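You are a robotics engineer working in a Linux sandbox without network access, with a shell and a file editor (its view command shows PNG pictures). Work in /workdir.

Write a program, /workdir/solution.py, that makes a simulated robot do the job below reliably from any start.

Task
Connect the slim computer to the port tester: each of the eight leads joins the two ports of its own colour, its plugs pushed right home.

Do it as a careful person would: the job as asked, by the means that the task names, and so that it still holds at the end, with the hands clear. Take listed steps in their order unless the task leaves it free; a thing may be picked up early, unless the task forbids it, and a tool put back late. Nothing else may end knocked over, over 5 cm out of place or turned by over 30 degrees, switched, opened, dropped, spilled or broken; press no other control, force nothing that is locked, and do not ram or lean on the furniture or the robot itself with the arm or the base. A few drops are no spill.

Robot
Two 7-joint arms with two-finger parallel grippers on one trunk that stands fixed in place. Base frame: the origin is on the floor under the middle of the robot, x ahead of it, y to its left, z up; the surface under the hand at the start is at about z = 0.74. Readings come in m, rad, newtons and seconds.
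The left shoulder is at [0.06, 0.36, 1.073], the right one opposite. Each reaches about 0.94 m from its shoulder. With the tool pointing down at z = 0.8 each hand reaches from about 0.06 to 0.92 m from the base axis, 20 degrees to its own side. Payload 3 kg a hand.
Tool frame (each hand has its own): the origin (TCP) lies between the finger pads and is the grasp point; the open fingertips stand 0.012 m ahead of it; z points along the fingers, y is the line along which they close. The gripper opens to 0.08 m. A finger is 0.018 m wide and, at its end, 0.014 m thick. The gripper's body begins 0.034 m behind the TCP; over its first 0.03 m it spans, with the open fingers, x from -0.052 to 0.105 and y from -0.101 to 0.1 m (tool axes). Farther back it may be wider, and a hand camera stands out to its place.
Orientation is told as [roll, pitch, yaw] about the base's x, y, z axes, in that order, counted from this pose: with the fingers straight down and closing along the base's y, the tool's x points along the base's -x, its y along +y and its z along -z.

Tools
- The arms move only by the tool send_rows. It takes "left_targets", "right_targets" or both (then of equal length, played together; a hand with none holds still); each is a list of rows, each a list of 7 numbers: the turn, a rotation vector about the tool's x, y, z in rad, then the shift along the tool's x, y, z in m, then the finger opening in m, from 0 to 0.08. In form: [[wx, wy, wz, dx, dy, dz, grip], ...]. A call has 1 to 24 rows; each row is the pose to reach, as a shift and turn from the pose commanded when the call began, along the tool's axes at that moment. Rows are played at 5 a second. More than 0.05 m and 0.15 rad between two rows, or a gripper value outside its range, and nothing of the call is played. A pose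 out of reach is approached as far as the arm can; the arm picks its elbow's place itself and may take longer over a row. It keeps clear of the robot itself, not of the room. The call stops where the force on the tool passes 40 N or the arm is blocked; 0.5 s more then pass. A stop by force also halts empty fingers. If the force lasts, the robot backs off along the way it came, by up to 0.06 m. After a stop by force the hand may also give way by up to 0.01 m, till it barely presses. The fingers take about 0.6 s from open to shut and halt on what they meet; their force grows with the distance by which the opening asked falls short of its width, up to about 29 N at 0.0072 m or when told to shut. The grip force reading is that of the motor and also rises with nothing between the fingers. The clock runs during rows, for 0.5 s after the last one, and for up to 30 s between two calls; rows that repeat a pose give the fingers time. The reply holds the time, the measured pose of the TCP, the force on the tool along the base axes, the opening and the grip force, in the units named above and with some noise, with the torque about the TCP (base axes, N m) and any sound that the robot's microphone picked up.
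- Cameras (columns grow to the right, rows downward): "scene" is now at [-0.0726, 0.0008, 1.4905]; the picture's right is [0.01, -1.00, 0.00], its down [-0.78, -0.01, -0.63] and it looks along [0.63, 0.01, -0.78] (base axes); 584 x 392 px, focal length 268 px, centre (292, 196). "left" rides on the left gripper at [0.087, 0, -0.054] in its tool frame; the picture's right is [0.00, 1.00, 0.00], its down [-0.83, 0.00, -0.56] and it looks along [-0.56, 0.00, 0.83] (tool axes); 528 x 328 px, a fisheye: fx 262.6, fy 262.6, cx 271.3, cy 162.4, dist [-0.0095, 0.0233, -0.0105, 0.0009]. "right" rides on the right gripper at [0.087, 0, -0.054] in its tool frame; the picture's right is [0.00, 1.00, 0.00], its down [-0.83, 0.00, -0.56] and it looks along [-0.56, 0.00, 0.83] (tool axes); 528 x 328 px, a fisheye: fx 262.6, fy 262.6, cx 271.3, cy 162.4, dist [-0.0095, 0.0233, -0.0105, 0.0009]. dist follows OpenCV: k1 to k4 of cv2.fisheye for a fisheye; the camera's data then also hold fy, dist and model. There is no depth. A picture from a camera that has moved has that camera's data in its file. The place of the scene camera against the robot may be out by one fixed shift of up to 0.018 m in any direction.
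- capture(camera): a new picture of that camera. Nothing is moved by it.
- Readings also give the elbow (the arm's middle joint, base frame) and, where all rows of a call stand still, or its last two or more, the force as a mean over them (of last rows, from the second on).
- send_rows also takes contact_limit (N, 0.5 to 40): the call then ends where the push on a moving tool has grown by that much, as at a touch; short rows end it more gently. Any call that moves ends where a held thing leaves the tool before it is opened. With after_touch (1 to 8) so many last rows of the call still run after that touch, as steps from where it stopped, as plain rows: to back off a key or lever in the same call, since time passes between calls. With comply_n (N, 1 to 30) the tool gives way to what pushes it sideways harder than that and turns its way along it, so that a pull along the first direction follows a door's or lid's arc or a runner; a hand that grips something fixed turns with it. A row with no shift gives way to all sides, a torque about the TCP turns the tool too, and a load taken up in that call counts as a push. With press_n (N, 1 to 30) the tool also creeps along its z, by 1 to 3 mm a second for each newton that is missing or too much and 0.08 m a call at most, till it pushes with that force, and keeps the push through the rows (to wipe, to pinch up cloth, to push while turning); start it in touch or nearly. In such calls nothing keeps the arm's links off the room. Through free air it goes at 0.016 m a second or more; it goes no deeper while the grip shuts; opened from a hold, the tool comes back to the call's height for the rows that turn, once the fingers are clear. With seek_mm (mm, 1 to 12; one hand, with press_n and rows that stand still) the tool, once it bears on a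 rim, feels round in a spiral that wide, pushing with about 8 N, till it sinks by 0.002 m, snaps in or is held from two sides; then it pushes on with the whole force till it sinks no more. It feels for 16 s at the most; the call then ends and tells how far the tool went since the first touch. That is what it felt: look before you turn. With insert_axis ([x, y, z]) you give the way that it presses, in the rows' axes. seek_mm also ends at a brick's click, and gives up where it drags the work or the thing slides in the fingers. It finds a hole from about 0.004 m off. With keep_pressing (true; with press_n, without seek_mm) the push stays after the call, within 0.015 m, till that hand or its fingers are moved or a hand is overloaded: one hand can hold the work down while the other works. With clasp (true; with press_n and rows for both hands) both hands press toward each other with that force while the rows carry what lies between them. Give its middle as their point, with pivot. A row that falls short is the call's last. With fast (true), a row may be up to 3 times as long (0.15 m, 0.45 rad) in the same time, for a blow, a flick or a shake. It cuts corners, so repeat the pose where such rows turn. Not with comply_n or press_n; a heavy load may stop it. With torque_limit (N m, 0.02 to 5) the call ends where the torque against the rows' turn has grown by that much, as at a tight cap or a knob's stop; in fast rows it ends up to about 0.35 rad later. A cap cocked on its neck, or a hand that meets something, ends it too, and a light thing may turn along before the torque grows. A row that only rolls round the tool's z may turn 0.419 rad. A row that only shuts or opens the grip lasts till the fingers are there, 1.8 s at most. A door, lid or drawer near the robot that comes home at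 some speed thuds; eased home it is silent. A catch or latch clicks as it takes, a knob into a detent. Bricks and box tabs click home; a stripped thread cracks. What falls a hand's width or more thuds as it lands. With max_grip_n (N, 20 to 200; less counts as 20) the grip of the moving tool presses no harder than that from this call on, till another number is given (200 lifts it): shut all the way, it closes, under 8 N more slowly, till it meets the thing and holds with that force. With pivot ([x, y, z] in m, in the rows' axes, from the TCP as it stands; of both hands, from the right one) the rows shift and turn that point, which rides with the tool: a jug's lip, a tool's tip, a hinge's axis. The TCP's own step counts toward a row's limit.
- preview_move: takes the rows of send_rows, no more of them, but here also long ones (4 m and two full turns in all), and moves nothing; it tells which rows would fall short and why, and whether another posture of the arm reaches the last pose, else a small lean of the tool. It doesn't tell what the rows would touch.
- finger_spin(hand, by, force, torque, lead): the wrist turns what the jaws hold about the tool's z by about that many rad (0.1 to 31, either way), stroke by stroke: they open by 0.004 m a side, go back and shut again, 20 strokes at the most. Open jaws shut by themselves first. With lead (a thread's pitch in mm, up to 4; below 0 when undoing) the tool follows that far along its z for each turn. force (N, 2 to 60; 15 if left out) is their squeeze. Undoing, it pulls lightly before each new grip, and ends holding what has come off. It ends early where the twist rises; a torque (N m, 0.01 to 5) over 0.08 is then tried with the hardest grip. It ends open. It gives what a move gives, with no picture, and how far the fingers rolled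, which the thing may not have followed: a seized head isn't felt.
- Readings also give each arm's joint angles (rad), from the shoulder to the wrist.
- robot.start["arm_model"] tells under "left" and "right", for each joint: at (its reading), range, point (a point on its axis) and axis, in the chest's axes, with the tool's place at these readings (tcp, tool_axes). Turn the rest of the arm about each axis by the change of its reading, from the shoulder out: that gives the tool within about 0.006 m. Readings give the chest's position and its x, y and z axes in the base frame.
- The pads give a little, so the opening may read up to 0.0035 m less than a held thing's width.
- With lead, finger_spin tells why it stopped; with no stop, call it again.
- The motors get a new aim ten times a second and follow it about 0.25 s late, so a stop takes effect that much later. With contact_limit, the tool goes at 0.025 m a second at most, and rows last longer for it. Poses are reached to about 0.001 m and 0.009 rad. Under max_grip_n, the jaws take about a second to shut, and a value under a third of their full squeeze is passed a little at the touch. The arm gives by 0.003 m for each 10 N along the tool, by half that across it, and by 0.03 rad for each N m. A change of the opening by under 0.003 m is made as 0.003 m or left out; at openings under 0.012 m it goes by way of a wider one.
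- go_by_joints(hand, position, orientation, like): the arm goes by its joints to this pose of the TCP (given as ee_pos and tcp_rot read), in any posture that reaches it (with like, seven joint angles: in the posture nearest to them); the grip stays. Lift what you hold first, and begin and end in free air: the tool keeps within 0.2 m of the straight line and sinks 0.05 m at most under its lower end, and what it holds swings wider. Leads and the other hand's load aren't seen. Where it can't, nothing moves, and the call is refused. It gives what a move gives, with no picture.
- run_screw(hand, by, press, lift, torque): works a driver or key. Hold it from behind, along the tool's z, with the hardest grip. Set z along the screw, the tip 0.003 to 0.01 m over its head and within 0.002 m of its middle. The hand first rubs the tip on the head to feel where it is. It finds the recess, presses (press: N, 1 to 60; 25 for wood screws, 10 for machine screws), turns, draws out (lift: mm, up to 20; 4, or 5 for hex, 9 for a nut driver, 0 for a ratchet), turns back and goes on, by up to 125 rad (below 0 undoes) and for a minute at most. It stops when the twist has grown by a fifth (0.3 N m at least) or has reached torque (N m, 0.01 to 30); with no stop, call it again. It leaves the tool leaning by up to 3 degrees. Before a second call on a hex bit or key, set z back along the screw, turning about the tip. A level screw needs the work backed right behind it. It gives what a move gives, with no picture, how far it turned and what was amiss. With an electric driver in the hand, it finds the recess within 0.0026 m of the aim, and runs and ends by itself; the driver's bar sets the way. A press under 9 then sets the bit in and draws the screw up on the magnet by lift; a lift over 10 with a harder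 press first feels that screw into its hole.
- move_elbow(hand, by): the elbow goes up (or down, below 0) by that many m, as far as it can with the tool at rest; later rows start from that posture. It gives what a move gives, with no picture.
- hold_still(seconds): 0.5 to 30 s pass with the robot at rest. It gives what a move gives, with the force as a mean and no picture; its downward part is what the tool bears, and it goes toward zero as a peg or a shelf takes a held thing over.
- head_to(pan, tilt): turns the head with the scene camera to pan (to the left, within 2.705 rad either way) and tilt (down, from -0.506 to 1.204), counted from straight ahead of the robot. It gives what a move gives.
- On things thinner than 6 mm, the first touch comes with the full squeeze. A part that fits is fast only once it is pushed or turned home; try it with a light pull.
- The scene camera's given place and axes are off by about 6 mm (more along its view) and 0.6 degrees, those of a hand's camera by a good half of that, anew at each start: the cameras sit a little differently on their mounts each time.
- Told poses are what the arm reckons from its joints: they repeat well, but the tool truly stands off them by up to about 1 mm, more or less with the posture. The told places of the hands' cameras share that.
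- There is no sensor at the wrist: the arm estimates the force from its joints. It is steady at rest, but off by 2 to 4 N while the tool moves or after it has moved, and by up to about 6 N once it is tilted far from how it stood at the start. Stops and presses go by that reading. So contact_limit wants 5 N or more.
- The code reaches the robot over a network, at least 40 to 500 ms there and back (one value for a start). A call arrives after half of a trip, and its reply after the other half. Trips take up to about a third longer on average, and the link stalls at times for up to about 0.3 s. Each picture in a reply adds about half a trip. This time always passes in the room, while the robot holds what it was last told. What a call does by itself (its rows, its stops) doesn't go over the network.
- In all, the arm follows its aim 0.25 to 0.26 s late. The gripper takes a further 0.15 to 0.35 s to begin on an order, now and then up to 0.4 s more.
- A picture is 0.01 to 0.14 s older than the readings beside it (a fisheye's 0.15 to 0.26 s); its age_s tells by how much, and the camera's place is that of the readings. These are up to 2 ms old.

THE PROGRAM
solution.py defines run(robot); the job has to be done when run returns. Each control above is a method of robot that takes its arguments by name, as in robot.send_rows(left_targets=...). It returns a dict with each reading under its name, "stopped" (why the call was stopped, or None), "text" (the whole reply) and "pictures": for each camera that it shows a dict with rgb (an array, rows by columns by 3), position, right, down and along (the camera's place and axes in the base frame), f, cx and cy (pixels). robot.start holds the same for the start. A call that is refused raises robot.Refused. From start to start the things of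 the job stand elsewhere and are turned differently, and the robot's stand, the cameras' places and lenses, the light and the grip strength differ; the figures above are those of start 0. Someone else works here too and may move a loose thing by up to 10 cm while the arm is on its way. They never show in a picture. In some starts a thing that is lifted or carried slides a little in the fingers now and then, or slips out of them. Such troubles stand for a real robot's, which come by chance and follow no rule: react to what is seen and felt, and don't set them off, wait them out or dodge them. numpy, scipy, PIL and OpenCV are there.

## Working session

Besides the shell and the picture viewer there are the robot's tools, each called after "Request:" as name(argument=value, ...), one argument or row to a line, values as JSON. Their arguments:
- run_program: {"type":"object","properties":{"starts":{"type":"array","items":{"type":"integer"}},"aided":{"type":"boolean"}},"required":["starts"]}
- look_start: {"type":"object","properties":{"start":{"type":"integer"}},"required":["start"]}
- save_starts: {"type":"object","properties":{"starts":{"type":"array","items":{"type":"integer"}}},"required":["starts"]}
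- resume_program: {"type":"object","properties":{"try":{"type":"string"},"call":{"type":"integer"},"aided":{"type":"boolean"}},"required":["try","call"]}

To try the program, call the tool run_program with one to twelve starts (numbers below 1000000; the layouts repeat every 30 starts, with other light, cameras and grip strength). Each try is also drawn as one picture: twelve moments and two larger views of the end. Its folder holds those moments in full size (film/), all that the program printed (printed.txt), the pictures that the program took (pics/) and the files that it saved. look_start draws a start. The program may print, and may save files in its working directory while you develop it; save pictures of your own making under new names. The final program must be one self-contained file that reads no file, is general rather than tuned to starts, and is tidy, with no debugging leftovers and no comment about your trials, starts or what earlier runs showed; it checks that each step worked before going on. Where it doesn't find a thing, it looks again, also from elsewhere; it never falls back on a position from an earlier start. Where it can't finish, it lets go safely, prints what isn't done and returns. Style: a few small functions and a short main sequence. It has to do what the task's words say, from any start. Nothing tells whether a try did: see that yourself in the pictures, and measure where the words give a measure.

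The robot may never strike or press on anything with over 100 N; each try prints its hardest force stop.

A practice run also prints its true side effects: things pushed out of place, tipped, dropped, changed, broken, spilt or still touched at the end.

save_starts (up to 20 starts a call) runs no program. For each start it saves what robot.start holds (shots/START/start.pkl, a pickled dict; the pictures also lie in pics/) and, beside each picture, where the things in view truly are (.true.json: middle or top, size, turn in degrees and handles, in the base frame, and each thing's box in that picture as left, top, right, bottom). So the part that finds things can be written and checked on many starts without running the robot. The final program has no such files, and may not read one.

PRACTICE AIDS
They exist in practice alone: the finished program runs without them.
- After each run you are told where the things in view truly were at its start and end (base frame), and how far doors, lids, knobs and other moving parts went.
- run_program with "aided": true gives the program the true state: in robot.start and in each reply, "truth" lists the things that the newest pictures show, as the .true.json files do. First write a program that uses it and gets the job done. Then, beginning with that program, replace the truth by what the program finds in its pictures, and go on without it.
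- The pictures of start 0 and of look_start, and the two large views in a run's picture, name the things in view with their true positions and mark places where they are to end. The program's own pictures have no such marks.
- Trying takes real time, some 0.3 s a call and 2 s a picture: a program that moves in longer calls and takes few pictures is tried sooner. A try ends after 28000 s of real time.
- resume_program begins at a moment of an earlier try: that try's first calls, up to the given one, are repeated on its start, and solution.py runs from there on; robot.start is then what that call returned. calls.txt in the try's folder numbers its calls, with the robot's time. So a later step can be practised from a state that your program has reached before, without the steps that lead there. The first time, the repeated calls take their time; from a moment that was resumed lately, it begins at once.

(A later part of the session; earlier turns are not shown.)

```bash
cd /workdir/dev; cat p5_look.py p6_ways.py
```

```text
# ---------------------------------------------------------------- looking at the table

def table_plan(hand, views, frame, xs, ys, step):
    """A plan of the table and the plugs on it, leaving out the boxes and what is plugged into them."""
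    for view in views:
        for owner in (hand, hand.other):
            view.hide(owner.box, [-0.002, BOX_DEPTH], np.linspace(-0.5, 0.5, 5) * BOX_WIDTH, [0.003 - PORT_HEIGHT, TOP])
            for colour in owner.home:
                view.hide(owner.port(colour), [-0.04, 0], np.array([-0.5, 0.5]) * (KINDS[colour].width + 0.003), [-0.007, 0.007])
    plan = Plan(views, hand.edge, frame, xs, ys, step)
    plan.hanging = plan.like * np.isin(COLOURS, list(hand.home | hand.other.home))
    plugs = sorted(find_plugs(plan, COLOURS), key=lambda plug: -plug.score)
    plugs = [plug for plug in plugs if abs(local(hand.middle(), plug.frame[:3, 3])[1]) < ROOM + 0.02]
    for plug in plugs:
        if plug.score > CLEAR:
            plan.mark(plug)
    dump_plan(plan, plugs)  # dbg
    return plan, plugs


def look_at_port(hand, colour):
    """Look down along the box's face at a port, for the gap between it and its plug."""
    hand.grip = OPEN
    hand.go(hand.above(0.12), level(hand.port(colour)) @ pose(0, -hand.out * 0.045, 0.08, yaw=-hand.out * np.pi / 2), rest=2)
    view = hand.look()
    box = fit_box(view, hand.box, [3e-3, 1e-3, 1e-3, 1e-3, 1e-3, 0.02])[0]
    gap = port_gap(view, box @ pose(*SLOTS[hand.order.index(colour)]), colour)
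    note("   seat", hand.side, colour, gap and round(gap * 1000, 1))  # dbg
    return gap


def look_down(hands, back, aside):
    spots = {hand: hand.middle() @ pose(-back, hand.out * aside, 0.17, pitch=0.35) for hand in hands}
    for hand in hands:
        hand.grip = OPEN
    move({hand: [hand.above(0.15), spot] for hand, spot in spots.items()}, rest=2)
    return [hand.look() for hand in hands]


def find_edge(hands):
    """Find the table's front edge, where its grey gives way to the dark floor."""
    lines = [hands[0].middle() @ pose(yaw=yaw) @ pose(back) for yaw in np.linspace(-0.2, 0.2, 41) for back in np.arange(-0.4, -0.24, 0.002)]
    contrast = 0
    for hand, view in zip(hands, look_down(hands, 0.19, 0.25)):
        marks = grid([-0.008, -0.002, 0.002, 0.008], hand.out * np.linspace(0.05, 0.4, 20), [0])
        light = view.colour_at(np.array([place(line, marks) for line in lines])).mean(-1).reshape(-1, 4, 20)
        contrast += np.median(light[:, 2:].sum(1) - light[:, :2].sum(1), 1)
    for hand in hands:
        hand.edge = lines[contrast.argmax()]
    note("table edge", hands[0].numbers(hands[0].edge), contrast.max())  # dbg


def survey(hands):
    """Look over the whole table with both hands, and again from elsewhere if a plug is missing."""
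    views = look_down(hands, 0.19, 0.25) + look_down(hands, 0.03, 0.25)
    for hand, view in zip(hands, views[2:]):
        if not follow_box(hand, view):
            park(hand.other)
            if not any(hand.go(look, rest=2) and follow_box(hand, hand.look()) for look in box_looks(hand)):
                raise Stuck(f"The box on the {hand.side} is lost from sight.")
            park(hand)
    loose = Counter(colour for hand in hands for colour in COLOURS if colour not in hand.home)
    area = hands[0].middle(), (-0.36, 0.12), (-ROOM - 0.05, ROOM + 0.05), 0.001
    plan, plugs = table_plan(hands[0], views, *area)
    if loose - Counter(plug.colour for plug in plugs if plug.score > CLEAR):
        plan, plugs = table_plan(hands[0], views + look_down(hands, 0.02, 0.34) + look_down(hands, 0.12, 0.19), *area)
    return plan, plugs


def overlaps(hand, plan, plugs):
    """How far the hand's box stands over each lead, from its right end to its left; a hidden stretch is taken as straight."""
    depths = {}
    for colour in {plug.colour for plug in plugs}:
        points = np.vstack([cable_of(plan, plug)[0] for plug in plugs if plug.colour == colour])
        x, y, _ = local(level(hand.box), points).T
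        depths[colour] = np.interp(np.linspace(-0.5, 0.5, 12) * BOX_WIDTH, np.sort(y), x[np.argsort(y)])
    return depths


def examine(hand, plug):
    """Look at a plug from close by, from two sides: its exact pose and a plan of what lies round it."""
    spot, views = pose(*plug.frame[:2, 3], TABLE + 0.1, yaw=heading(plug.frame)), []
    stand = spot @ (pose(-0.045, yaw=np.pi) if np.cos(heading(spot) - hand.bearing(spot)) < -0.7 else pose(0.03))
    for side in (-1, 1):
        hand.go(hand.off_shoulder(stand @ pose(0, side * 0.06, pitch=0.3)), rest=2)
        note("   joints", hand.joints)  # dbg
        views.append(hand.look())
    plan, plugs = table_plan(hand, views, spot, (-0.13, 0.06), (-0.08, 0.08), 0.0007)
    for seen in plugs:
        if seen.colour == plug.colour and apart(seen.frame, spot) < 0.045:
            return settled(fit_plug(views, seen), plan), plan
    return None, plan


def settled(plug, plan):
    """The plug, laid level on the table unless it is seen to rest on something."""
    kind, half = KINDS[plug.colour], standing_height(plug) / 2
    ends = place(plug.frame, [(0, 0, 0), (-kind.body, 0, 0)])[:, 2] - TABLE - half
    beneath = place(level(plug.frame), grid(np.arange(-0.055, kind.tip, 0.002), np.linspace(-1, 1, 12) * (kind.width / 2 + 0.003), [0]))
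    note("fit", plug.colour, round(plug.score, 2), plug.frame[:3, 3], angles(plug.frame), round(crowding(plan, plug.colour, beneath), 1), np.round(ends * 1000, 1))  # dbg
    if ends.max() > (0.002 if crowding(plan, plug.colour, beneath) > 0.3 else 0.005):
        return plug
    return plug._replace(frame=pose(*plug.frame[:2, 3], TABLE + half, roll=on_edge(plug) * np.pi / 2, yaw=heading(plug.frame)))


def crowding(plan, colour, points):
    """0 where no other lead lies at these points, 1 for a loose cable, and 3 for a plug or a cable that hangs from a port."""
    cables, plugs, hanging = (np.sort(plan.foreign(layer, colour, points))[-6:].mean() for layer in (plan.like, plan.thick, plan.hanging))
    return float(ramp(cables, 0.25, 0.6) + 2 * ramp(max(plugs, hanging), 0.25, 0.6))
# ---------------------------------------------------------------- ways to get at a plug

Way = namedtuple("Way", "deed cost frame width end direct", defaults=(OPEN, None, False))


def within_reach(hand, frame):
    """A grasp, leaning if it is too far off for an upright hand, with the fingertips no lower than before."""
    tips, leaned = grid([-FINGER_WIDE / 2, FINGER_WIDE / 2], [-0.02, 0.02], [-FINGER_TIP]), hand.leaning(frame)
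    return raised(leaned, place(frame, tips)[:, 2].min() - place(leaned, tips)[:, 2].min())


def grasp_at(hand, plan, plug, back, pitch, skew):
    """The grasp so far behind a plug's shoulder; it costs more where the fingers come down on other leads."""
    kind, yaw = KINDS[plug.colour], heading(plug.frame) + skew
    width = kind.width if back < kind.body + FINGER_WIDE / 2 else RELIEF_WIDTH
    width = (width + FINGER_WIDE * abs(np.sin(skew))) / np.cos(skew)
    x, y, z = place(plug.frame, (FINGER_TIP * min(pitch, 0) - back, 0, 0))
    beside = width / 2 + np.linspace(0.002, FINGER_THICK + 0.005, 12)
    crowd = crowding(plan, plug.colour, place(pose(x, y, z, yaw=yaw), grid(np.linspace(-0.011, 0.011, 12), np.r_[-beside, beside], [0])))
    tips = max(z - standing_height(plug) / 2 + 0.0015, min(TABLE + CABLE, z - 0.0017) if crowd > 0.3 else 0)
    z = tips + FINGER_TIP * np.cos(pitch) + FINGER_WIDE / 2 * abs(np.sin(pitch))
    return Way("move", crowd + 0.6 * abs(pitch) + abs(skew), within_reach(hand, pose(x, y, z, pitch=pitch, yaw=yaw)), width)


def reaches_port(hand, colour, grasp):
    """Whether the hand can push a plug home with a grasp that is given in the plug's frame."""
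    return hand.reaches(hand.port(colour) @ pose(0.012) @ grasp)


def upright_grasp(hand, colour, back):
    """The most upright grasp (in the plug's frame) so far behind its shoulder with which the hand reaches the port."""
    options = [pose(-back, 0, -0.005, pitch=pitch) @ pose(z=FINGER_TIP) for pitch in (0, -0.11, -0.22, -0.33)]
    return next((grasp for grasp in options if reaches_port(hand, colour, pose(0.003) @ grasp)), options[-1])


def hangs_over(hand, colour, frame):
    """Whether the cable of a lead may hang over a place once the lead is plugged in."""
    offsets = [local(owner.port(colour), frame[:3, 3]) * (1, owner.out, 1) for owner in (hand, hand.other)]
    return all(ahead > -0.2 and outward < 0.06 + min(ahead + 0.13, 0) for ahead, outward, _ in offsets)


def overhung(hand, frame):
    """Whether the cables of plugs that are home hang high over a place."""
    offsets = [local(owner.port(colour), frame[:3, 3]) * (1, owner.out, 1) for owner in (hand, hand.other) for colour in owner.home]
    return any(ahead > -0.1 and -0.12 < outward < 0.04 for ahead, outward, _ in offsets)


def narrow_port(hand, colour):
    """Whether a plug that is home, or the other box's corner, leaves no room for a finger beside this plug's body."""
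    beside = [KINDS[other].width for other in hand.home if abs(hand.order.index(other) - hand.order.index(colour)) == 1]
    ahead, aside, _ = local(hand.port(colour), place(hand.other.box, (0, hand.out * BOX_WIDTH / 2, 0)))
    return PORT_PITCH - (KINDS[colour].width + max(beside, default=0)) / 2 < FINGER_THICK + 0.0008 or ahead < -0.008 and abs(aside) < 0.045


def holding_places(hand, plan, plug):
    """The places along a plug where the hand has room to hold it, the best first: as upright as may be, and leaning as its port needs."""
    body = KINDS[plug.colour].body
    for rank, back in enumerate([body - 0.005, body - 0.009, body - 0.001, body - 0.012, body + 0.002, 0.006, 0.001, body + 0.011]):
        slants = [(pitch, 0) for pitch in (0, 0.17, 0.34, 0.5) if pitch < 0.17 + 40 * back]
        slants += [(0, skew) for skew in (0.4, -0.4, 0.8, -0.8) if 0.01 < back < body]
        needed = angles(upright_grasp(hand, plug.colour, back))[1]
        for options in (slants, [(needed, 0)] * bool(needed)):
            way = next((way for way in (grasp_at(hand, plan, plug, back, *slant) for slant in options) if hand.fits(way.frame)), None)
            if way:
                yield back, way._replace(cost=way.cost + 0.03 * rank)


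def grasps(hand, plan, plug):
    """The grasps of a plug: to insert it with, at once or after a change of grip, or only to move it."""
    kind, by_relief = KINDS[plug.colour], narrow_port(hand, plug.colour)
    covered = crowding(plan, plug.colour, place(plug.frame, grid(np.linspace(-kind.body, -0.003, 24), [-0.002, 0, 0.002], [0])))
    if covered > 0.3: note("   covered", plug.colour, hand.side, round(covered, 1))  # dbg
    for back, way in holding_places(hand, plan, plug):
        cost, pitch, on_relief = way.cost + covered, angles(way.frame)[1] - angles(plug.frame)[1], way.width == RELIEF_WIDTH
        yield way._replace(cost=cost + 1.2 + on_relief)
        most = 0.12 if on_relief else -1 if by_relief or back < 0.013 else min((back - 0.013) / 0.024, 0.4)
        direct = -0.4 < pitch < most and not on_edge(plug) and reaches_port(hand, plug.colour, np.linalg.inv(plug.frame) @ way.frame)
        if (direct or pitch < 0.1 and back > 0.022 and not on_relief) and way.width <= kind.width and not beside_box(hand, plug):
            extra = 0.5 * (on_relief and not by_relief) if direct else 0.9 - 30 * min(back - 0.022, 0.005)
            yield way._replace(deed="insert", cost=cost + extra, direct=direct)


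def nearest_box(hand, plug):
    return level(min(hand.box, hand.other.box, key=lambda box: apart(box, plug.frame)))


def beside_box(hand, plug):
    """Whether a plug lies so far back that its lead passes under a box."""
    return local(nearest_box(hand, plug), place(plug.frame, (-0.04, 0, 0)))[0] > -0.005


def hooks(plan, plug, box):
    """Where fingertips can get behind a plug or its cable (box frame), each with its deed, its cost and the plug's lag."""
    x, y, _ = local(box, place(plug.frame, grid([-0.036, 0], np.array([-0.5, 0.5]) * KINDS[plug.colour].width, [0]))).T
    yield "rake", 0.8, x.max() + 0.004, y.mean(), 0.022
    yield "rake", 1.0, x.max() + 0.001, y.mean(), 0.022
    points, along = cable_of(plan, plug)
    x, y, _ = local(box, points).T
    for length in np.arange(0.02, min(along.max() - 0.03, 0.2), 0.02):
        stretch = np.argsort(abs(along - length))[:20]
        yield "comb", 2 + 6 * length, x[stretch].max() + 0.004, y[stretch].mean(), 0.02 + 0.5 * length


def rakes(hand, plan, plug):
    """The strokes of the fingertips that draw a plug away from a box, if it lies too near one to be grasped."""
    box = nearest_box(hand, plug)
    held = pose(*place(plug.frame, (-0.03, 0, 0))[:2], TABLE + 0.0135, yaw=heading(plug.frame))
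    need = next((length for length in np.arange(0, 0.16, 0.005) if hand.fits(pose(*-length * box[:3, 0]) @ held, 0.004)), 0)
    for deed, cost, behind, side, lag in hooks(plan, plug, box) if need and not beside_box(hand, plug) else []:
        def fingertips(ahead, pitch):
            height = 0.005 if deed == "rake" and not pitch else 0.0017
            return box @ pose(ahead, side, TABLE + height - box[2, 3], pitch=pitch) @ pose(FINGER_WIDE / 2, 0, FINGER_TIP)

        start = next(filter(hand.fits, (fingertips(behind, pitch) for pitch in (0, -0.2, -0.4))), None)
        lane = grid(np.arange(-need - lag - 0.02, 0.021, 0.002) + behind, side + np.linspace(-0.02, 0.035, 14) * hand.out, [0])
        if start is not None:
            cost += crowding(plan, plug.colour, place(box, lane)) + 6 * overhung(hand, start)
            yield Way(deed, cost, start, end=fingertips(behind - need - lag, 0))


def tugs(hand, plan, plug):
    """The grasps of a plug's cable by which the plug can be lifted out into the open."""
    points, along = cable_of(plan, plug)
    for length in np.arange(0.02, min(along.max() - 0.03, 0.25), 0.01):
        ahead, behind = (points[np.argsort(abs(along - length - side))[:5]].mean(0) for side in (-0.008, 0.008))
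        frame = within_reach(hand, pose(*(ahead + behind)[:2] / 2, TABLE + FINGER_TIP + 0.001, yaw=np.arctan2(*(ahead - behind)[1::-1])))
        footprint = place(frame, grid(np.linspace(-0.011, 0.011, 12), np.linspace(-0.026, 0.026, 27), [0]))
        between_pads = place(frame, grid(np.linspace(-0.014, 0.014, 15), np.linspace(-0.011, 0.011, 12), [0]))
        if hand.fits(frame, 0.003) and np.linalg.norm(points - frame[:3, 3], axis=1).min() < 0.008:
            crowd = crowding(plan, plug.colour, footprint) + 3 * crowding(plan, plug.colour, between_pads)
            yield Way("tug", 2.5 + 8 * length + crowd, frame, CABLE, end=pose(-0.04 - length))


def cheapest(hand, plug, ways, barred):
    """The best of the ways to deal with a plug; a deed grows dearer each time it is tried, most of all in the same place."""
    def weighed(way):
        repeats = sum(apart(way.frame, frame) < 0.005 for frame in hand.tried)
        too_weak = hand.pins(plug.colour) and way.width > RELIEF_WIDTH
        return way._replace(cost=way.cost + 0.8 * hand.tries[plug.colour, way.deed] + repeats + 2 * too_weak)

    barred = barred or hand.pins(plug.colour)
    return min((weighed(way) for way in ways if not (barred and way.deed == "insert")), key=lambda way: way.cost, default=None)


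def free_spot(hand, plan, colour):
    """A place on the table where a plug has room round it, can be grasped and keeps its lead nearly straight."""
    spots = place(hand.middle(), grid(np.arange(-0.29, -0.035, 0.005), hand.out * np.arange(0.1, 0.4, 0.01), [0]))
    spots = spots[local(hand.edge, spots)[:, 0] > 0.04]
    facing = pose(yaw=heading(hand.middle()) + hand.out * np.pi / 2)
    worth = -0.05 * np.linalg.norm(spots - hand.aim[:3, 3], axis=1)
    for layer, enough, length in ((plan.like, 0.03, 0.04), (plan.thick, 0.04, 0.04), (plan.thick, 0.015, 0.14)):
        taken = (np.delete(layer, COLOURS.index(colour), -1).max(-1) > 0.4) | (plan.seen == 0)
        room = cv2.distanceTransform(np.uint8(~taken), cv2.DIST_L2, 3) * plan.step
        worth += plan.read(room, spots[:, None] + place(facing, grid(-np.arange(0, length + 0.01, 0.02), [0], [0]))).min(1).clip(0, enough)
    span = np.linalg.norm(place(facing, (-0.04, 0, 0)) + spots - hand.other.lead_end(colour)[:3, 3], axis=1)
    least, most = (0.35, LEAD - 0.1) if hand.other.held or colour in hand.other.home else (LEAD - 0.06, LEAD - 0.01)
    worth -= 0.5 * (span - most).clip(0) + 0.3 * (least - span).clip(0)
    spots = [pose(*spot) @ facing for spot in spots[np.argsort(-worth)[:600]]]
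    return next((spot for spot in spots if hand.fits(spot @ pose(-0.035, 0, 0.013), 0.012)), spots[0])
```

```bash
cd /workdir/dev; cat p7_handle.py
```

```text
# ---------------------------------------------------------------- handling a plug

Held = namedtuple("Held", "colour frame width square ready")


def ease_to(hand, frame, limit=9):
    """Go gently to a pose; tell whether nothing was in the way."""
    hand.go(frame, step=0.003, rest=1, contact_limit=limit)
    note("down", np.round(between(frame, hand.tool) * 1000, 1), hand.force, hand.joints)  # dbg
    return np.linalg.norm(between(frame, hand.tool)[:3]) < 0.0025


def seize(hand, plug, way):
    """Take a plug from above or, if the fingers land on a neighbour, by sliding along it from ahead; tell whether it is held."""
    hand.grip = way.width + 0.006
    hand.go(hand.above(0.09), raised(way.frame, 0.075))
    for ahead in (0, 0.05, 0.075):
        spot = pose(*ahead * level(plug.frame)[:3, 0]) @ way.frame
        if not (hand.fits(spot) and hand.reach(raised(spot, 0.016))):
            break
        if ease_to(hand, spot):
            if ahead: hand.look(); note("SLIDE", ahead)  # dbg
            return (not ahead or ease_to(hand, way.frame, 12)) and shut_on(hand, plug, way)
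        hand.look()  # dbg
        hand.go(raised(spot, 0.016))
    return False


def shut_on(hand, plug, way):
    """Shut the fingers and note how the plug sits in them."""
    kind, frame = KINDS[plug.colour], plug.frame
    if way.width == RELIEF_WIDTH:
        grip_relief(hand)
        finger_fronts = place(hand.tool, grid([FINGER_WIDE / 2], [0], [0, -FINGER_TIP]))
        frame = frame @ pose(kind.body + 0.0005 + local(frame, finger_fronts)[:, 0].max())
    else:
        hand.set_grip(0)
    frame = np.linalg.inv(hand.tool) @ frame
    (x, _, z), (roll, pitch, _) = frame[:3, 3], angles(frame)
    square = -0.0018 < hand.width - way.width < 0.0008
    hand.held = Held(plug.colour, pose(x, 0, z, roll * (way.width == RELIEF_WIDTH and abs(roll) < 0.3), pitch), hand.width, square, square and way.direct)
    note("took", hand.side, plug.colour, hand.width, np.array([x, z, roll, pitch]), hand.force)  # dbg
    if not square or SCENES: hand.look()  # dbg
    return holds(hand)


def grip_relief(hand):
    """Shut the fingers on a strain relief, right up against the plug's body, where it is thickest."""
    last = 0
    for _ in range(3):
        hand.set_grip(RELIEF_WIDTH + 0.003)
        hand.go(pose(*0.003 * level(hand.aim)[:3, 0]) @ hand.aim, step=0.002, rest=1)
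        hand.set_grip(0)
        note("   relief", hand.width)  # dbg
        if hand.width > RELIEF_WIDTH - 0.0005 or hand.width < last + 0.00015:
            break
        last = hand.width


def holds(hand):
    return hand.held is not None and hand.width > 0.0045


def holds_ready(hand):
    """Whether the plug was taken fit to be inserted, and still sits so."""
    return holds(hand) and hand.held.ready and abs(hand.width - hand.held.width) < 0.0015


def carrying(hand, frame):
    """The hand's pose that puts the held plug at a frame."""
    return frame @ np.linalg.inv(hand.held.frame)


def work_loose(hand, turn):
    """Give way to a cable that is caught on the fingers, and slant them for it to slide off."""
    pull = np.arctan2(hand.force[1], hand.force[0])
    slack = pose(*hand.aim[:2, 3] + 0.04 * np.array([np.cos(pull), np.sin(pull)]), TABLE + 0.13, yaw=heading(hand.aim))
    pivot = pose(*slack[:3, 3], yaw=pull + turn)
    hand.grip = OPEN
    for frame in filter(hand.fits, (slack, pivot @ pose(pitch=-0.7) @ np.linalg.inv(pivot) @ slack)):
        hand.go(frame, contact_limit=TAUT + 4)


def leave(hand):
    """Take the empty hand away from the table, without dragging a lead along."""
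    for turn in (0, 1.6, -1.6, 3.1) * 2:
        if hand.go(hand.above(0.15), parking_spot(hand), contact_limit=TAUT):
            return park(hand)
        note("CAUGHT", hand.side, hand.numbers(hand.aim), hand.force); hand.look()  # dbg
        work_loose(hand, turn)
    raise Stuck(f"A lead is caught on the {hand.side} hand.")


def peel(hand):
    """If a box stands on the lead in hand, draw the lead out sideways, folding it back along the box's face."""
    ahead, aside, _ = local(hand.middle(), hand.aim[:3, 3]) * (1, hand.out, 1)
    route = [(ahead - 0.08, aside), (-0.16, aside - 0.2), (-0.28, aside - 0.2), (-0.28, min(aside, 0.36))]
    if hand.pins(hand.lead):
        hand.tries[hand.lead, "peel"] += 1
        spots = place(hand.middle(), [(np.clip(x, -0.28, ahead), hand.out * y, 0.05) for x, y in route])
        haul({hand: [pose(*spot, yaw=heading(hand.aim)) for spot in spots]})
        note("PEELED", hand.width, hand.force); hand.look()  # dbg


def put_down(hand, spot):
    """Carry the held plug low over the table, first away from the boxes, and lay it down as near a spot as its lead allows."""
    kind = KINDS[hand.held.colour]
    at = carrying(hand, pose(*spot[:2, 3], TABLE + (kind.height if hand.held.square else kind.width) / 2 + 0.0005, yaw=heading(spot)))
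    at = raised(at, max(TABLE + 0.0015 - place(at, grid([-FINGER_WIDE / 2, FINGER_WIDE / 2], [0], [-FINGER_TIP]))[:, 2].min(), 0))
    over = raised(at, 0.055)
    clear = pose(min(over[0, 3], hand.aim[0, 3]), hand.aim[1, 3], over[2, 3], pitch=angles(hand.aim)[1], yaw=heading(hand.aim))
    haul({hand: [clear, over, raised(at, 0.015)]})
    hand.go(raised(hand.aim, at[2, 3] - hand.aim[2, 3]), step=0.004, contact_limit=8)
    hand.lies[hand.held.colour] = level(hand.tool @ hand.held.frame)
    note("put", hand.numbers(at), np.round(between(at, hand.tool) * 1000, 1), hand.width)  # dbg


def rake(hand, way):
    hand.grip = 0.006
    hand.go(hand.above(0.11), raised(way.frame, 0.1))
    if hand.reach(raised(way.frame, 0.02)):
        hand.go(way.frame, step=0.004, rest=1, contact_limit=12)
        note("rake down", np.round(between(way.frame, hand.tool) * 1000, 1), hand.force, round(apart(way.frame, way.end), 3))  # dbg
        hand.look()  # dbg
        hand.go(raised(way.end, max(hand.tool[2, 3] - way.end[2, 3] - 0.002, 0)), step=0.008, contact_limit=20)
        hand.look()  # dbg
    hand.go(raised(hand.aim, 0.015), step=0.005)


def tethered(hand, frame, length):
    """The pose, drawn in so that this much cable reaches it if the lead's other end is home."""
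    offset = (frame - hand.other.lead_end(hand.lead))[:3, 3]
    return pose(*offset * min(length / np.linalg.norm(offset) - 1, 0)) @ frame if hand.lead in hand.other.home else frame


def tug(hand, way, spot):
    """Lift a plug by its cable and lower it onto a spot."""
    hand.grip = 0.018
    if hand.go(hand.above(0.11), raised(way.frame, 0.09), raised(way.frame, 0.03), step=0.03):
        hand.go(way.frame, step=0.003, rest=1, contact_limit=9)
        hand.set_grip(0)
        note("tug", hand.width, np.round(between(way.frame, hand.tool) * 1000, 1), hand.numbers(way.frame), hand.numbers(spot), way.end[0, 3])  # dbg
        hand.look()  # dbg
        if hand.width > 0.0015 and haul({hand: [raised(hand.aim, 0.04)]}, step=0.003):
            peel(hand)
            down, height = raised(spot @ way.end, 0.03), min(-way.end[0, 3], 0.2)
            halfway = pose(*(hand.aim + down)[:2, 3] / 2, TABLE + 0.03 + height, yaw=heading(hand.aim))
            route = (halfway, raised(down @ pose(0.03), height), down)
            haul({hand: [tethered(hand, frame, LEAD + way.end[0, 3] - 0.04) for frame in route]}, step=0.003)
        hand.look()  # dbg


def ease_back(hand, plan, plugs):
    """If the hand's box stands on a lead, note which one and push the box back a little; tell whether it was pushed."""
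    lifted = place(hand.box, SLOTS[[0, -1]])[:, 2].max() - TABLE - PORT_HEIGHT
    colour, depths = max(overlaps(hand, plan, plugs).items(), key=lambda lead: lead[1].max(), default=(None, np.full(2, -1)))
    peeled = hand.tries[colour, "peel"] + hand.other.tries[colour, "peel"]
    hand.pinned = colour if lifted > 0.0022 and depths.max() > -0.02 and peeled < 6 and not (hand.home or hand.other.home) else None
    length = min(max(depths.max(), 0) + 0.01, 0.036 - apart(hand.box, hand.first_box))
    note("overlap", hand.side, np.round(np.array([depths[0], depths[-1], lifted, depths.max()]) * 1000, 1), hand.pinned)  # dbg
    if not hand.pinned or peeled or hand.tries["box"] >= 3 or length < 0.005:
        return False
    touch = level(hand.box) @ pose(0, np.clip(depths[-1] - depths[0], -0.04, 0.04), 0.016)
    before, after = (touch @ pose(ahead, pitch=-0.5) @ pose(-FINGER_WIDE / 2, 0, FINGER_TIP) for ahead in (-0.01, length + 0.004))
    park(hand.other)
    hand.grip = 0
    hand.go(hand.above(0.15), raised(before, 0.07), before, step=0.025)
    hand.tries["box"] += 1 if hand.go(after, step=0.002, rest=1, contact_limit=33) else 3
    note("shoved", np.round((hand.tool - after)[:3, 3] * 1000, 1), hand.force)  # dbg
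    hand.go(before, step=0.015)
    return True


def regrip(hand):
    """The other hand takes the held plug by its nose, which squares it, turns it flat if it is on edge and gives it back."""
    helper, colour = hand.other, hand.held.colour
    kind, meeting = KINDS[colour], hand.middle() @ pose(-0.17, hand.out * 0.12, 0.13, pitch=-0.75, yaw=-hand.out * np.pi / 2)
    overlap = min(-np.linalg.inv(hand.held.frame)[0, 3] - FINGER_WIDE / 2 - 0.006, 0.014)
    nose = pose(FINGER_TIP - overlap, pitch=np.pi / 2) @ pose(yaw=hand.out * np.pi / 2)
    helper.grip, hand.held = 0.032, hand.held._replace(ready=False)
    if hand.joints[5] < 0.9:  # a wrist this straight would flip over on the way
        hand.read(hand.robot.move_elbow(hand=hand.side, by=-0.13))
    offer = carrying(hand, meeting)
    if not (haul({hand: [hand.above(0.12), level(offer)]}) and hand.go(offer, rest=2, contact_limit=hand.pull() + 6) and holds(hand)):
        return False
    meeting = hand.tool @ hand.held.frame
    if helper.go(meeting @ pose(0.07) @ nose, step=0.03) and helper.reach(meeting @ nose):
        helper.set_grip(0)
        note("regrip", helper.width, hand.width, np.round(between(meeting @ nose, helper.tool) * 1000, 1), helper.force, helper.joints, hand.joints)  # dbg
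        helper.look()  # dbg
        if helper.width > kind.height - 0.003:
            hand.set_grip(0.032)
            hand.held = None
            helper.go(helper.aim, rest=2)
            turn = hand.out * np.pi / 2 * (not kind.round and helper.width > (kind.width + kind.height) / 2 - 0.0007)
            helper.go(*(helper.aim @ pose(yaw=yaw) for yaw in np.linspace(0, turn, 14)), rest=2)
            plug = Plug(colour, helper.tool @ np.linalg.inv(nose @ pose(yaw=turn)), 1)
            by_relief = narrow_port(hand, colour)
            back = kind.body + FINGER_WIDE / 2 + 0.002 if by_relief else max(kind.body - 0.005, overlap + FINGER_WIDE / 2 + 0.006)
            way = Way("insert", 0, plug.frame @ upright_grasp(hand, colour, back), RELIEF_WIDTH if by_relief else kind.width, direct=True)
            hand.reach(way.frame)
            note("regrip2", helper.width, turn, helper.joints)  # dbg
            hand.look()  # dbg
            shut_on(hand, plug, way)
        helper.set_grip(0.032)
    helper.go(helper.aim @ pose(z=0.07), step=0.015)
    park(helper)
    return holds_ready(hand) and gather([hand])


def gather(hands):
    """Carry the held plugs together to where they wait in front of their boxes."""
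    waits = {hand: carrying(hand, hand.middle() @ pose(-0.13, hand.out * 0.22, 0.09, yaw=hand.out * 0.6)) for hand in hands}
    return haul({hand: [pose(*0.2 * (wait - hand.aim)[:2, 3]) @ hand.above(0.09), wait] for hand, wait in waits.items()})


def check_grip(hand, view):
    """Allow for what the held plug has moved in the fingers; tell whether it is fit to be inserted."""
    held = hand.held
    higher, roll, ragged = front_edge(view, Plug(held.colour, hand.tool @ held.frame, 1))
    note("   edge", round(higher * 1000, 1), round(roll, 3), round(ragged * 1000, 2))  # dbg
    flat, doubt = not KINDS[held.colour].round, 0.01 if hand.width < 0.007 else 0.025
    if abs(higher) > 0.0035 or flat and (ragged > 0.00025 or abs(roll) > 0.18):
        return False
    higher, roll = higher - np.clip(higher, -0.0007, 0.0007), roll - np.clip(roll, -doubt, doubt)
    hand.held = held._replace(frame=held.frame @ pose(z=higher, roll=flat * roll))
    return True


def push(hand, home, latched=False):
    """Push the held plug straight in, step by step, and wiggle it if it jams; tell how far it is past home."""
    hand.heard.discard("snap")
    axis, idle, rim = hand.box[:3, 0], hand.force, 0.002 - KINDS[hand.held.colour].tip
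    ahead = depth = (hand.aim - home)[:3, 3] @ axis
    jams = 0
    for _ in range(20):
        force, gain = (idle - hand.force) @ axis, (hand.tool - home)[:3, 3] @ axis - depth
        depth, jams = depth + gain, jams + 1 if force > 16.5 and gain < 0.0005 else 0
        note("   push", np.round(ahead * 1000, 1), np.round((hand.tool - home)[:3, 3] @ hand.box[:3, :3] * 1000, 1), np.round(hand.force @ hand.box[:3, :3], 1), hand.width, jams)  # dbg
        if depth > 0.0035 or jams == 3 or force > (12 if latched or "snap" in hand.heard else 11 if depth < rim else 30):
            break
        if jams:
            hand.go(*(pose(*hand.box[:3, 1:3] @ (np.cos(t), 1.5 * np.sin(t)) * 0.0012) @ hand.aim for t in np.arange(9) * np.pi / 4), hand.aim)
        step = np.clip((20 - force) / 2800, 0, 0.002)
        ahead += step
        if not hand.go(raised(pose(*ahead * axis) @ home, SAG * max(force + 1400 * step, 0)), rest=1):
            break
    hand.go(hand.tool, rest=1)
    return depth


def feel_way_in(hand):
    """Try the port's middle and then round it; tell whether the plug snapped home."""
    colour = hand.held.colour
    for offset in ((0, 0), (0, 0.0015), (0, -0.0015), (0.0015, 0), (-0.0015, 0)):
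        port = hand.port(colour) @ pose(0, *offset)
        if not hand.reach(carrying(hand, port @ pose(-KINDS[colour].tip - 0.002))) or not holds_ready(hand):
            break
        depth = push(hand, carrying(hand, port))
        note("pushed", hand.side, colour, offset, round(depth * 1000, 1), hand.heard)  # dbg
        if "snap" in hand.heard or depth > 0:
            return "snap" in hand.heard
        hand.look()  # dbg
    return False


def release(hand):
    """Open the fingers no wider than the neighbouring plugs allow, and slip them off upward."""
    hand.set_grip(max(hand.width + 0.0031, 0.016 if hand.width < 0.007 else 0.012) if hand.held else hand.grip)
    hand.held = None
    hand.go(raised(hand.aim, 0.024), step=0.004)
    note("   off", hand.force)  # dbg


def plug_in(hand):
    """Put the held plug into its port, let go of it and park; if it will not snap home, go back to wait."""
    colour = hand.held.colour
    tip = KINDS[colour].tip
    hover = raised(carrying(hand, hand.port(colour) @ pose(-0.025)), 0.065)
    if haul({hand: [hover]}) and hand.go(hover, rest=1) and holds_ready(hand):
        view = hand.look()
        if follow_box(hand, view) and check_grip(hand, view):
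            if haul({hand: [carrying(hand, hand.port(colour) @ pose(-tip - 0.008))]}) and feel_way_in(hand):
                hand.home.add(colour)
                release(hand)
                leave(hand)
                return True
            hand.go(pose(*-(tip + 0.012) * hand.box[:3, 0]) @ hand.aim, step=0.005)
    gather([hand])
    return False


def press_home(hand, colour, gap):
    """Take a plug that has crept out of its port by its strain relief and push it back; tell whether it was there."""
    plug = Plug(colour, hand.port(colour) @ pose(-gap), 1)
    way = Way("insert", 0, raised(plug.frame @ upright_grasp(hand, colour, 0.04), -0.001), RELIEF_WIDTH)
    hand.grip = 0.016
    hand.go(hand.above(0.12), raised(way.frame, 0.07), raised(way.frame, 0.02), step=0.02)
    note("PRESS", hand.side, colour, gap)  # dbg
    if hand.go(way.frame, step=0.003, rest=1, contact_limit=9) and shut_on(hand, plug, way):
        push(hand, carrying(hand, hand.port(colour)), latched=gap < 0.004)
    there = hand.width > 0.002
    release(hand)
    return there
```

```bash
cd /workdir/dev; cat p8_main.py e7.py dbg.py mk.sh res.sh j.sh
```

```text
# ---------------------------------------------------------------- the job

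End = namedtuple("End", "hand plug way")


def loose_plugs(hands, plan, plugs, colour):
    """Each hand's loose plug of a lead. One that isn't seen is taken to be where its cable goes out of sight."""
    free = [hand for hand in hands if colour not in hand.home]
    likely = sorted((plug for plug in plugs if free and plug.colour == colour),
                    key=lambda plug: -plug.score - 0.7 * min(cable_of(plan, plug)[1].max(), 0.45))
    seen = sorted(likely[:len(free)], key=lambda plug: -plug.frame[1, 3])
    if len(seen) < len(free) and seen and local(hands[0].middle(), seen[0].frame[:3, 3])[1] < 0:
        free.reverse()
    found = dict(zip(free, seen))
    for hand in free:
        if hand not in found:
            points, along = trace(plan, colour, hand.other.lead_end(colour))
            found[hand] = Plug(colour, pose(*points[along.argmax()], yaw=heading(hand.box) + hand.out * np.pi / 2) @ pose(0.04), 0)
        hand.lies[colour] = found[hand].frame
    return found


def loose_ends(hands, plan, plugs):
    """The loose plugs that a hand can get at, each with the best way."""
    for colour in COLOURS:
        found = loose_plugs(hands, plan, plugs, colour)
        cramped = len(found) == 2 and apart(*(plug.frame for plug in found.values())) < 0.42
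        for hand, plug in found.items():
            ways = [*grasps(hand, plan, plug), *rakes(hand, plan, plug)] if plug.score else []
            way = cheapest(hand, plug, [*ways, *tugs(hand, plan, plug)], cramped)
            note("  end", colour, hand.side, round(plug.score, 2), np.round([*local(hand.middle(), plug.frame[:3, 3])[:2], heading(plug.frame)], 3), *((way.deed, round(way.cost, 2)) if way else ["NO WAY"]))  # dbg
            if way:
                yield End(hand, plug, way)


def job_cost(job, ends):
    """First a lead that is pinned or half in, then what frees a plug from the boxes, then easy leads that won't hang over other plugs."""
    hand, plug, way = job[0]
    ahead, aside, _ = local(hand.middle(), [end.plug.frame[:3, 3] for end in job]).T
    cost = max(end.way.cost + 4 * max(1.1 - end.plug.score, 0) for end in job) - 4 * abs(aside).mean() - 3 * ahead.max()
    cost -= 8 * (plug.colour in hand.other.home) + 20 * hand.pins(plug.colour) + 4 * (plug.colour == hand.pinned)
    cost -= 4 * beside_box(hand, plug) + 1.2 * (ahead.max() > -0.145)
    if way.deed != "insert":
        return cost - 6 * (ahead.max() > -0.125)
    return cost + 1.5 * sum(end.plug.colour != plug.colour and hangs_over(hand, plug.colour, end.plug.frame) for end in ends)


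def next_job(hands, plan, plugs):
    """The ends to take next: all the loose ends of one lead, or one end that has to be freed first."""
    ends = list(loose_ends(hands, plan, plugs))
    jobs = [[end] for end in ends if end.way.deed != "insert"]
    for colour in COLOURS:
        ready = [end for end in ends if end.plug.colour == colour and end.way.deed == "insert"]
        if ready and len(ready) == sum(colour not in hand.home for hand in hands):
            jobs.append(sorted(ready, key=lambda end: -end.way.cost))
    return min(jobs, key=lambda job: job_cost(job, ends), default=None)


def take_up(end, plan):
    """Look closely at a plug and lift it, or draw it into the open; tell whether it is held to be inserted."""
    hand, plug, way = end
    note("JOB", hand.side, plug.colour, way.deed, round(way.cost, 2))  # dbg
    if way.deed not in ("tug", "comb"):
        plug, near = examine(hand, plug)
        doubts = hand.tries[end.plug.colour, "look"]
        unsure = plug is None or plug.score < 0.65 - 0.04 * doubts
        hand.tries[end.plug.colour, "look"] += unsure
        if plug is None or unsure and not doubts:
            way = None
        else:
            way = cheapest(hand, plug, [*grasps(hand, near, plug), *rakes(hand, plan, plug)], way.deed != "insert" or unsure)
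        note("WAY", way and (way.deed, round(way.cost, 2), way.width, np.round(between(level(plug.frame), way.frame)[[0, 2, 4]], 4)))  # dbg
    hand.lead = end.plug.colour
    done = [way.deed] if way else ["insert", "move", "rake"]
    hand.tries.update({(hand.lead, end.way.deed): 0.5, **{(hand.lead, deed): 1 for deed in done}})
    hand.tried.append((way or end.way).frame)
    if way and way.deed in ("rake", "comb"):
        rake(hand, way)
    elif way and way.deed == "tug":
        tug(hand, way, free_spot(hand, plan, plug.colour))
    elif way and seize(hand, plug, way):
        return haul({hand: [raised(hand.aim, 0.03)]}) and holds(hand) and way.deed == "insert"
    return False


def lay_aside(hand, plan):
    if holds(hand):
        peel(hand)
    if holds(hand):
        put_down(hand, free_spot(hand, plan, hand.held.colour))
    hand.held = None
    hand.set_grip(np.clip(hand.width + 0.006, 0.012, OPEN))
    leave(hand)


def do_job(job, plan):
    """Take the ends and plug them in; one that will not go in is gripped anew with the help of the other hand."""
    hands = [end.hand for end in job]
    park(hands[0].other)
    taken = all(take_up(end, plan) for end in job) and gather(hands)
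    if taken:
        hands = [hand for hand in hands if not (holds_ready(hand) and plug_in(hand))]
    for hand in hands:
        helped = taken and not hand.other.held
        if not (helped and any(holds(hand) and regrip(hand) and plug_in(hand) for _ in range(2))):
            lay_aside(hand, plan)


def inspect(hand):
    """Look at each plug that was put in and push back those that have crept out; tell whether all were right home."""
    park(hand.other)
    gaps = {colour: look_at_port(hand, colour) for colour in hand.order if colour in hand.home}
    faults = [colour for colour, gap in gaps.items() if gap is None or gap > 0.0015 and hand.tries[colour, "press"] < 2]
    for colour in faults:
        hand.tries[colour, "press"] += 1
        if gaps[colour] is None or not press_home(hand, colour, gaps[colour]):
            hand.home.remove(colour)
    hand.heard.clear()
    return not faults


def advance(hands):
    """Look, and do one step of the job; tell whether there may be more to do."""
    plan, plugs = survey(hands)
    if any(ease_back(hand, plan, plugs) for hand in hands):
        return True
    job = next_job(hands, plan, plugs)
    if job is None or any("pop" in hand.heard for hand in hands):
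        intact = all([inspect(hand) for hand in hands])
        return job is not None or not intact
    do_job(job, plan)
    checkpoint(hands)  # dbg
    return True


def find_box(hand):
    if not any(study_box(hand, look) for look in box_looks(hand)):
        raise Stuck(f"No box with eight coloured ports is seen on the {hand.side}.")
    park(hand)


def run(robot):
    hands = left, right = Hand(robot, "left"), Hand(robot, "right")
    left.other, right.other = right, left
    try:
        park(*hands)
        for hand in hands:
            if not resumed(hands):  # dbg
                find_box(hand)
        find_edge(hands)
        for _ in range(LIMIT):
            if not advance(hands):
                break
        park(*hands)
    except (Stuck, robot.Refused) as trouble:
        print("Stopped:", trouble)
        for hand in hands:
            hand.set_grip(max(hand.width, 0.03))
            hand.go(hand.above(0.15), parking_spot(hand), contact_limit=TAUT)
    for hand in hands:
        missing = [colour for colour in COLOURS if colour not in hand.home]
        if missing:
            print(f"Not plugged in on the {hand.side}:", ", ".join(missing))


LIMIT, SCENES, RESUME = 60, False, None


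# ---- development wrapper
import pickle as _pk, time as _tm, traceback as _tb
np.set_printoptions(precision=4, suppress=True, linewidth=170)
_LOG = open("log.txt", "w")
_PICS = {}
_STATE = {"calls": 0, "t": 0.0, "last": {}}
_print = print
def note(*a):
    _print(f"[{_STATE['calls']} t={_STATE['t']:.0f} p{len(_PICS)}]", *a, file=_LOG, flush=True)
class _Spy:
    def __init__(s, r): s._r = r; s.start = r.start; s.Refused = r.Refused; _STATE["last"] = r.start
    def __getattr__(s, name):
        f = getattr(s._r, name)
        def call(**kw):
            rep = f(**kw); _STATE["calls"] += 1
            if name == "capture":
                c = kw["camera"]; p = dict(rep["pictures"][c]); l = _STATE["last"]
                if c != "scene": p.update(tcp=l[c + "_ee_pos"], rot=l[c + "_tcp_rot"], w=l[c + "_width"])
                p["truth"] = rep.get("truth"); p["side"] = c
                _PICS[f"{len(_PICS)}"] = p
            elif "time" in rep and "left_ee_pos" in rep:
                _STATE["t"] = rep["time"]; _STATE["last"] = rep
                odd = [l for l in rep["text"].split("\n") if l and not l.startswith(("left_", "right_", "time", "chest", "head", "truth", "left j", "right j", "stops so"))]
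                if odd: note("   reply:", " | ".join(odd)[:400])
            return rep
        return call
_run = run
def run(robot):
    try: _run(_Spy(robot))
    except Exception: _print(_tb.format_exc()[-1500:])
    finally: _pk.dump(_PICS, open("pics.pkl", "wb"))
print = note
def dump_plan(plan, plugs):
    im = np.uint8(np.clip(plan.rgb / plan.sum, 0, 255)).copy()
    tints = np.array([k.tint for k in KINDS.values()]); tints[0] = (0, 1.4, 1.4)
    im2 = np.uint8(np.clip(plan.like @ tints * 170, 0, 255))
    im = np.ascontiguousarray(im[::-1, ::-1]); im2 = np.ascontiguousarray(im2[::-1, ::-1])
    for p in plugs:
        kd = KINDS[p.colour]
        uv = np.array(im.shape[1::-1]) - 1 - plan.cells(place(p.frame, [(0, kd.width / 2, 0), (-kd.body, kd.width / 2, 0), (-kd.body, -kd.width / 2, 0), (0, -kd.width / 2, 0), (kd.tip, 0, 0)]))
        cv2.polylines(im2, [np.int32(uv * 8)], True, (255, 255, 255), 1, cv2.LINE_AA, 3)
        cv2.putText(im2, f"{p.colour[:3]}{p.score:.2f}", tuple(np.int32(uv[0] + (-20, -12))), 0, .4, (255, 255, 255), 1)
    tag = "s" if plan.step > 0.0009 else "e"
    cv2.imwrite(f"{tag}{len(_PICS):03d}.jpg", np.hstack([im, im2])[..., ::-1], [1, 92])
def snap_scene(hand):
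    if SCENES: hand.robot.capture(camera="scene")
def checkpoint(hands):
    note("CHECKPOINT", _STATE["calls"], [(h.mount.round(6).tolist(), h.numbers(h.box).round(6).tolist(), h.order, sorted(h.home)) for h in hands])
def resumed(hands):
    if not RESUME: return False
    for h, (m, b, o, home) in zip(hands, RESUME):
        h.mount, h.box, h.order, h.home = np.array(m), pose(*b), o, set(home); h.first_box = h.box
    return True
#!/bin/bash
cd /workdir
out=""
for f in dev/p[0-9]_*.py; do [ -n "$out" ] && out+=$'\n\n\n'; out+="$(cat $f)"; done
echo "$out" > tmp/lib.py
cp tmp/lib.py solution.py
[ -n "$1" ] && cat dev/$1.py >> solution.py
cat dev/dbg.py >> solution.py
python3 -m py_compile solution.py
#!/bin/bash
# res.sh RUN CALL LIMIT : build for resuming at a checkpoint
cd /workdir
R=$(grep "CHECKPOINT $2 " runs/$1/log.txt | sed "s/.*CHECKPOINT $2 //")
[ -z "$R" ] && { echo no such checkpoint; exit 1; }
printf "\n\nLIMIT, SCENES, RESUME = $3, False, %s\n" "$R" > dev/e9.py
dev/mk.sh e9
#!/bin/bash
cd /workdir; python3 dev/jobs.py "$@" | grep -v -E "^ +[0-9]+ (table|overlap)" | sed -E 's/stopped in row /stop/g; s/ \((left|right) hand\)//g; s/: the force on the tool changed by as m[a-z ]*/ soft/g; s/: the force on the tool passed its l[a-z ]*/ HARD/g; s/hand out of reach[^>]*/far/g; s/: the held thing left the t[^>]*/ LOST/g; s/^( +[0-9]+ (left|right) [0-9.]+ [a-z]+) \[[^]]*\]/\1/' | cut -c1-${W:-250}
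```

```bash
cd /workdir; ls -t tmp/*.py | head -20; cat tmp/offl.py; f=$(ls -t tmp/*.py | head -3 | grep -v lib | head -1); echo $f; cat $f | head -50; free -m; df -h . | tail -1
```

```text
tmp/offl.py
tmp/lib.py
tmp/ed2.py
tmp/ed1.py
tmp/ed5.py
tmp/t2.py
tmp/ed4.py
tmp/t1.py
tmp/ed3.py
tmp/t_ref.py
tmp/e1.py
tmp/edit.py
tmp/a.py
tmp/mont.py
import sys,pickle,re,ast,numpy as np
exec(open('/workdir/tmp/lib.py').read())
def note(*a): print(*a)
def dump_plan(*a): pass
np.set_printoptions(precision=3,suppress=True,linewidth=170)
run,key=sys.argv[1],int(sys.argv[2])
pics=pickle.load(open(f'/workdir/runs/{run}/pics.pkl','rb'))
st=pickle.load(open('/workdir/shots/0/start.pkl','rb'))
class R: start=st
hands=l,r=Hand(R,'left'),Hand(R,'right'); l.other,r.other=r,l
cps=[(int(m[1]),ast.literal_eval(m[2])) for m in re.finditer(r' p(\d+)\] CHECKPOINT \d+ (.*)',open(f'/workdir/runs/{run}/log.txt').read())]
cp=([c for p,c in cps if p<=key] or [cps[0][1]])[-1]
for h,(m,b,o,home) in zip(hands,cp): h.mount,h.box,h.order,h.home=np.array(m),pose(*b),o,set(home) if cps[0][0]<=key else set(); h.first_box=h.box
m=re.search(r'table edge \[([^\]]*)\]',open(f'/workdir/runs/{run}/log.txt').read()); l.edge=r.edge=pose(*map(float,m[1].split()))
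views=[]
for k in range(key-4,key):
    p=pics[str(k)]; h=l if p['side']=='left' else r; views.append(View(p,h.mount))
for h,v in zip(hands,views[2:]): follow_box(h,v)
plan,plugs=table_plan(l,views,l.middle(),(-0.36,0.12),(-ROOM-0.05,ROOM+0.05),0.001)
for h in hands:
    h.tries['box']=9; ease_back(h,plan,plugs)
ends=list(loose_ends(hands,plan,plugs))
import time; t=time.time()
job=next_job(hands,plan,plugs) if 0 else None
jobs=[[e] for e in ends if e.way.deed!='insert']
for c in COLOURS:
    ready=[e for e in ends if e.plug.colour==c and e.way.deed=='insert']
    if ready and len(ready)==sum(c not in h.home for h in hands): jobs.append(sorted(ready,key=lambda e:-e.way.cost))
for j in sorted(jobs,key=lambda j:job_cost(j,ends)): print(round(job_cost(j,ends),2),[(e.hand.side,e.plug.colour,e.way.deed,round(e.way.cost,2),e.way.width,angles(e.way.frame)) for e in j])
tmp/offl.py
import sys,pickle,re,ast,numpy as np
exec(open('/workdir/tmp/lib.py').read())
def note(*a): print(*a)
def dump_plan(*a): pass
np.set_printoptions(precision=3,suppress=True,linewidth=170)
run,key=sys.argv[1],int(sys.argv[2])
pics=pickle.load(open(f'/workdir/runs/{run}/pics.pkl','rb'))
st=pickle.load(open('/workdir/shots/0/start.pkl','rb'))
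class R: start=st
hands=l,r=Hand(R,'left'),Hand(R,'right'); l.other,r.other=r,l
cps=[(int(m[1]),ast.literal_eval(m[2])) for m in re.finditer(r' p(\d+)\] CHECKPOINT \d+ (.*)',open(f'/workdir/runs/{run}/log.txt').read())]
cp=([c for p,c in cps if p<=key] or [cps[0][1]])[-1]
for h,(m,b,o,home) in zip(hands,cp): h.mount,h.box,h.order,h.home=np.array(m),pose(*b),o,set(home) if cps[0][0]<=key else set(); h.first_box=h.box
m=re.search(r'table edge \[([^\]]*)\]',open(f'/workdir/runs/{run}/log.txt').read()); l.edge=r.edge=pose(*map(float,m[1].split()))
views=[]
for k in range(key-4,key):
    p=pics[str(k)]; h=l if p['side']=='left' else r; views.append(View(p,h.mount))
for h,v in zip(hands,views[2:]): follow_box(h,v)
plan,plugs=table_plan(l,views,l.middle(),(-0.36,0.12),(-ROOM-0.05,ROOM+0.05),0.001)
for h in hands:
    h.tries['box']=9; ease_back(h,plan,plugs)
ends=list(loose_ends(hands,plan,plugs))
import time; t=time.time()
job=next_job(hands,plan,plugs) if 0 else None
jobs=[[e] for e in ends if e.way.deed!='insert']
for c in COLOURS:
    ready=[e for e in ends if e.plug.colour==c and e.way.deed=='insert']
    if ready and len(ready)==sum(c not in h.home for h in hands): jobs.append(sorted(ready,key=lambda e:-e.way.cost))
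for j in sorted(jobs,key=lambda j:job_cost(j,ends)): print(round(job_cost(j,ends),2),[(e.hand.side,e.plug.colour,e.way.deed,round(e.way.cost,2),e.way.width,angles(e.way.frame)) for e in j])
               total        used        free      shared  buff/cache   available
Mem:            3984         377        3322          13         534        3607
Swap:              0           0           0
/dev/vda        252G   15G   67G  19% /
```

```bash
cd /workdir; for r in runs/045_start*; do echo $r $(grep -c "seat" $r/log.txt) $(grep "seat" $r/log.txt | awk '$7=="None" || $7+0>1.5 {printf "%s:%s:%s:%s ", $3,$5,$6,$7}'); done; tail -5 runs/045_start22/log.txt | cut -c1-200
```

```text
runs/045_start20 6 p133]:left:blue:3.6 p137]:right:blue:None p138]:right:yellow:3.0
runs/045_start21 16
runs/045_start211 16
runs/045_start213 16
runs/045_start214 0
runs/045_start22 0
runs/045_start222 16
runs/045_start226 16
runs/045_start227 31 p199]:left:blue:3.6 p204]:left:orange:1.8
runs/045_start23 64 p149]:left:orange:2.6 p169]:left:orange:4.8 p188]:left:pink:4.2 p189]:left:orange:4.6 p209]:left:orange:2.6
runs/045_start24 16
runs/045_start25 16
[288 t=610 p112] JOB right yellow insert 0.0
[289 t=614 p112]    joints [-0.63   0.274  0.663  2.512  0.316  0.435  1.272]
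[291 t=616 p113]    joints [-0.442  0.522  0.483  2.094  0.115  0.593  1.436]
[292 t=616 p114] fit yellow 0.9 [ 0.5805 -0.2788  0.7462] [ 0.004   0.0176 -1.5392] 0.3 [-0.3  0.1]
[292 t=616 p114] WAY ('insert', np.float64(0.0), np.float64(0.015), array([-0.021,  0.007,  0.   ]))
```

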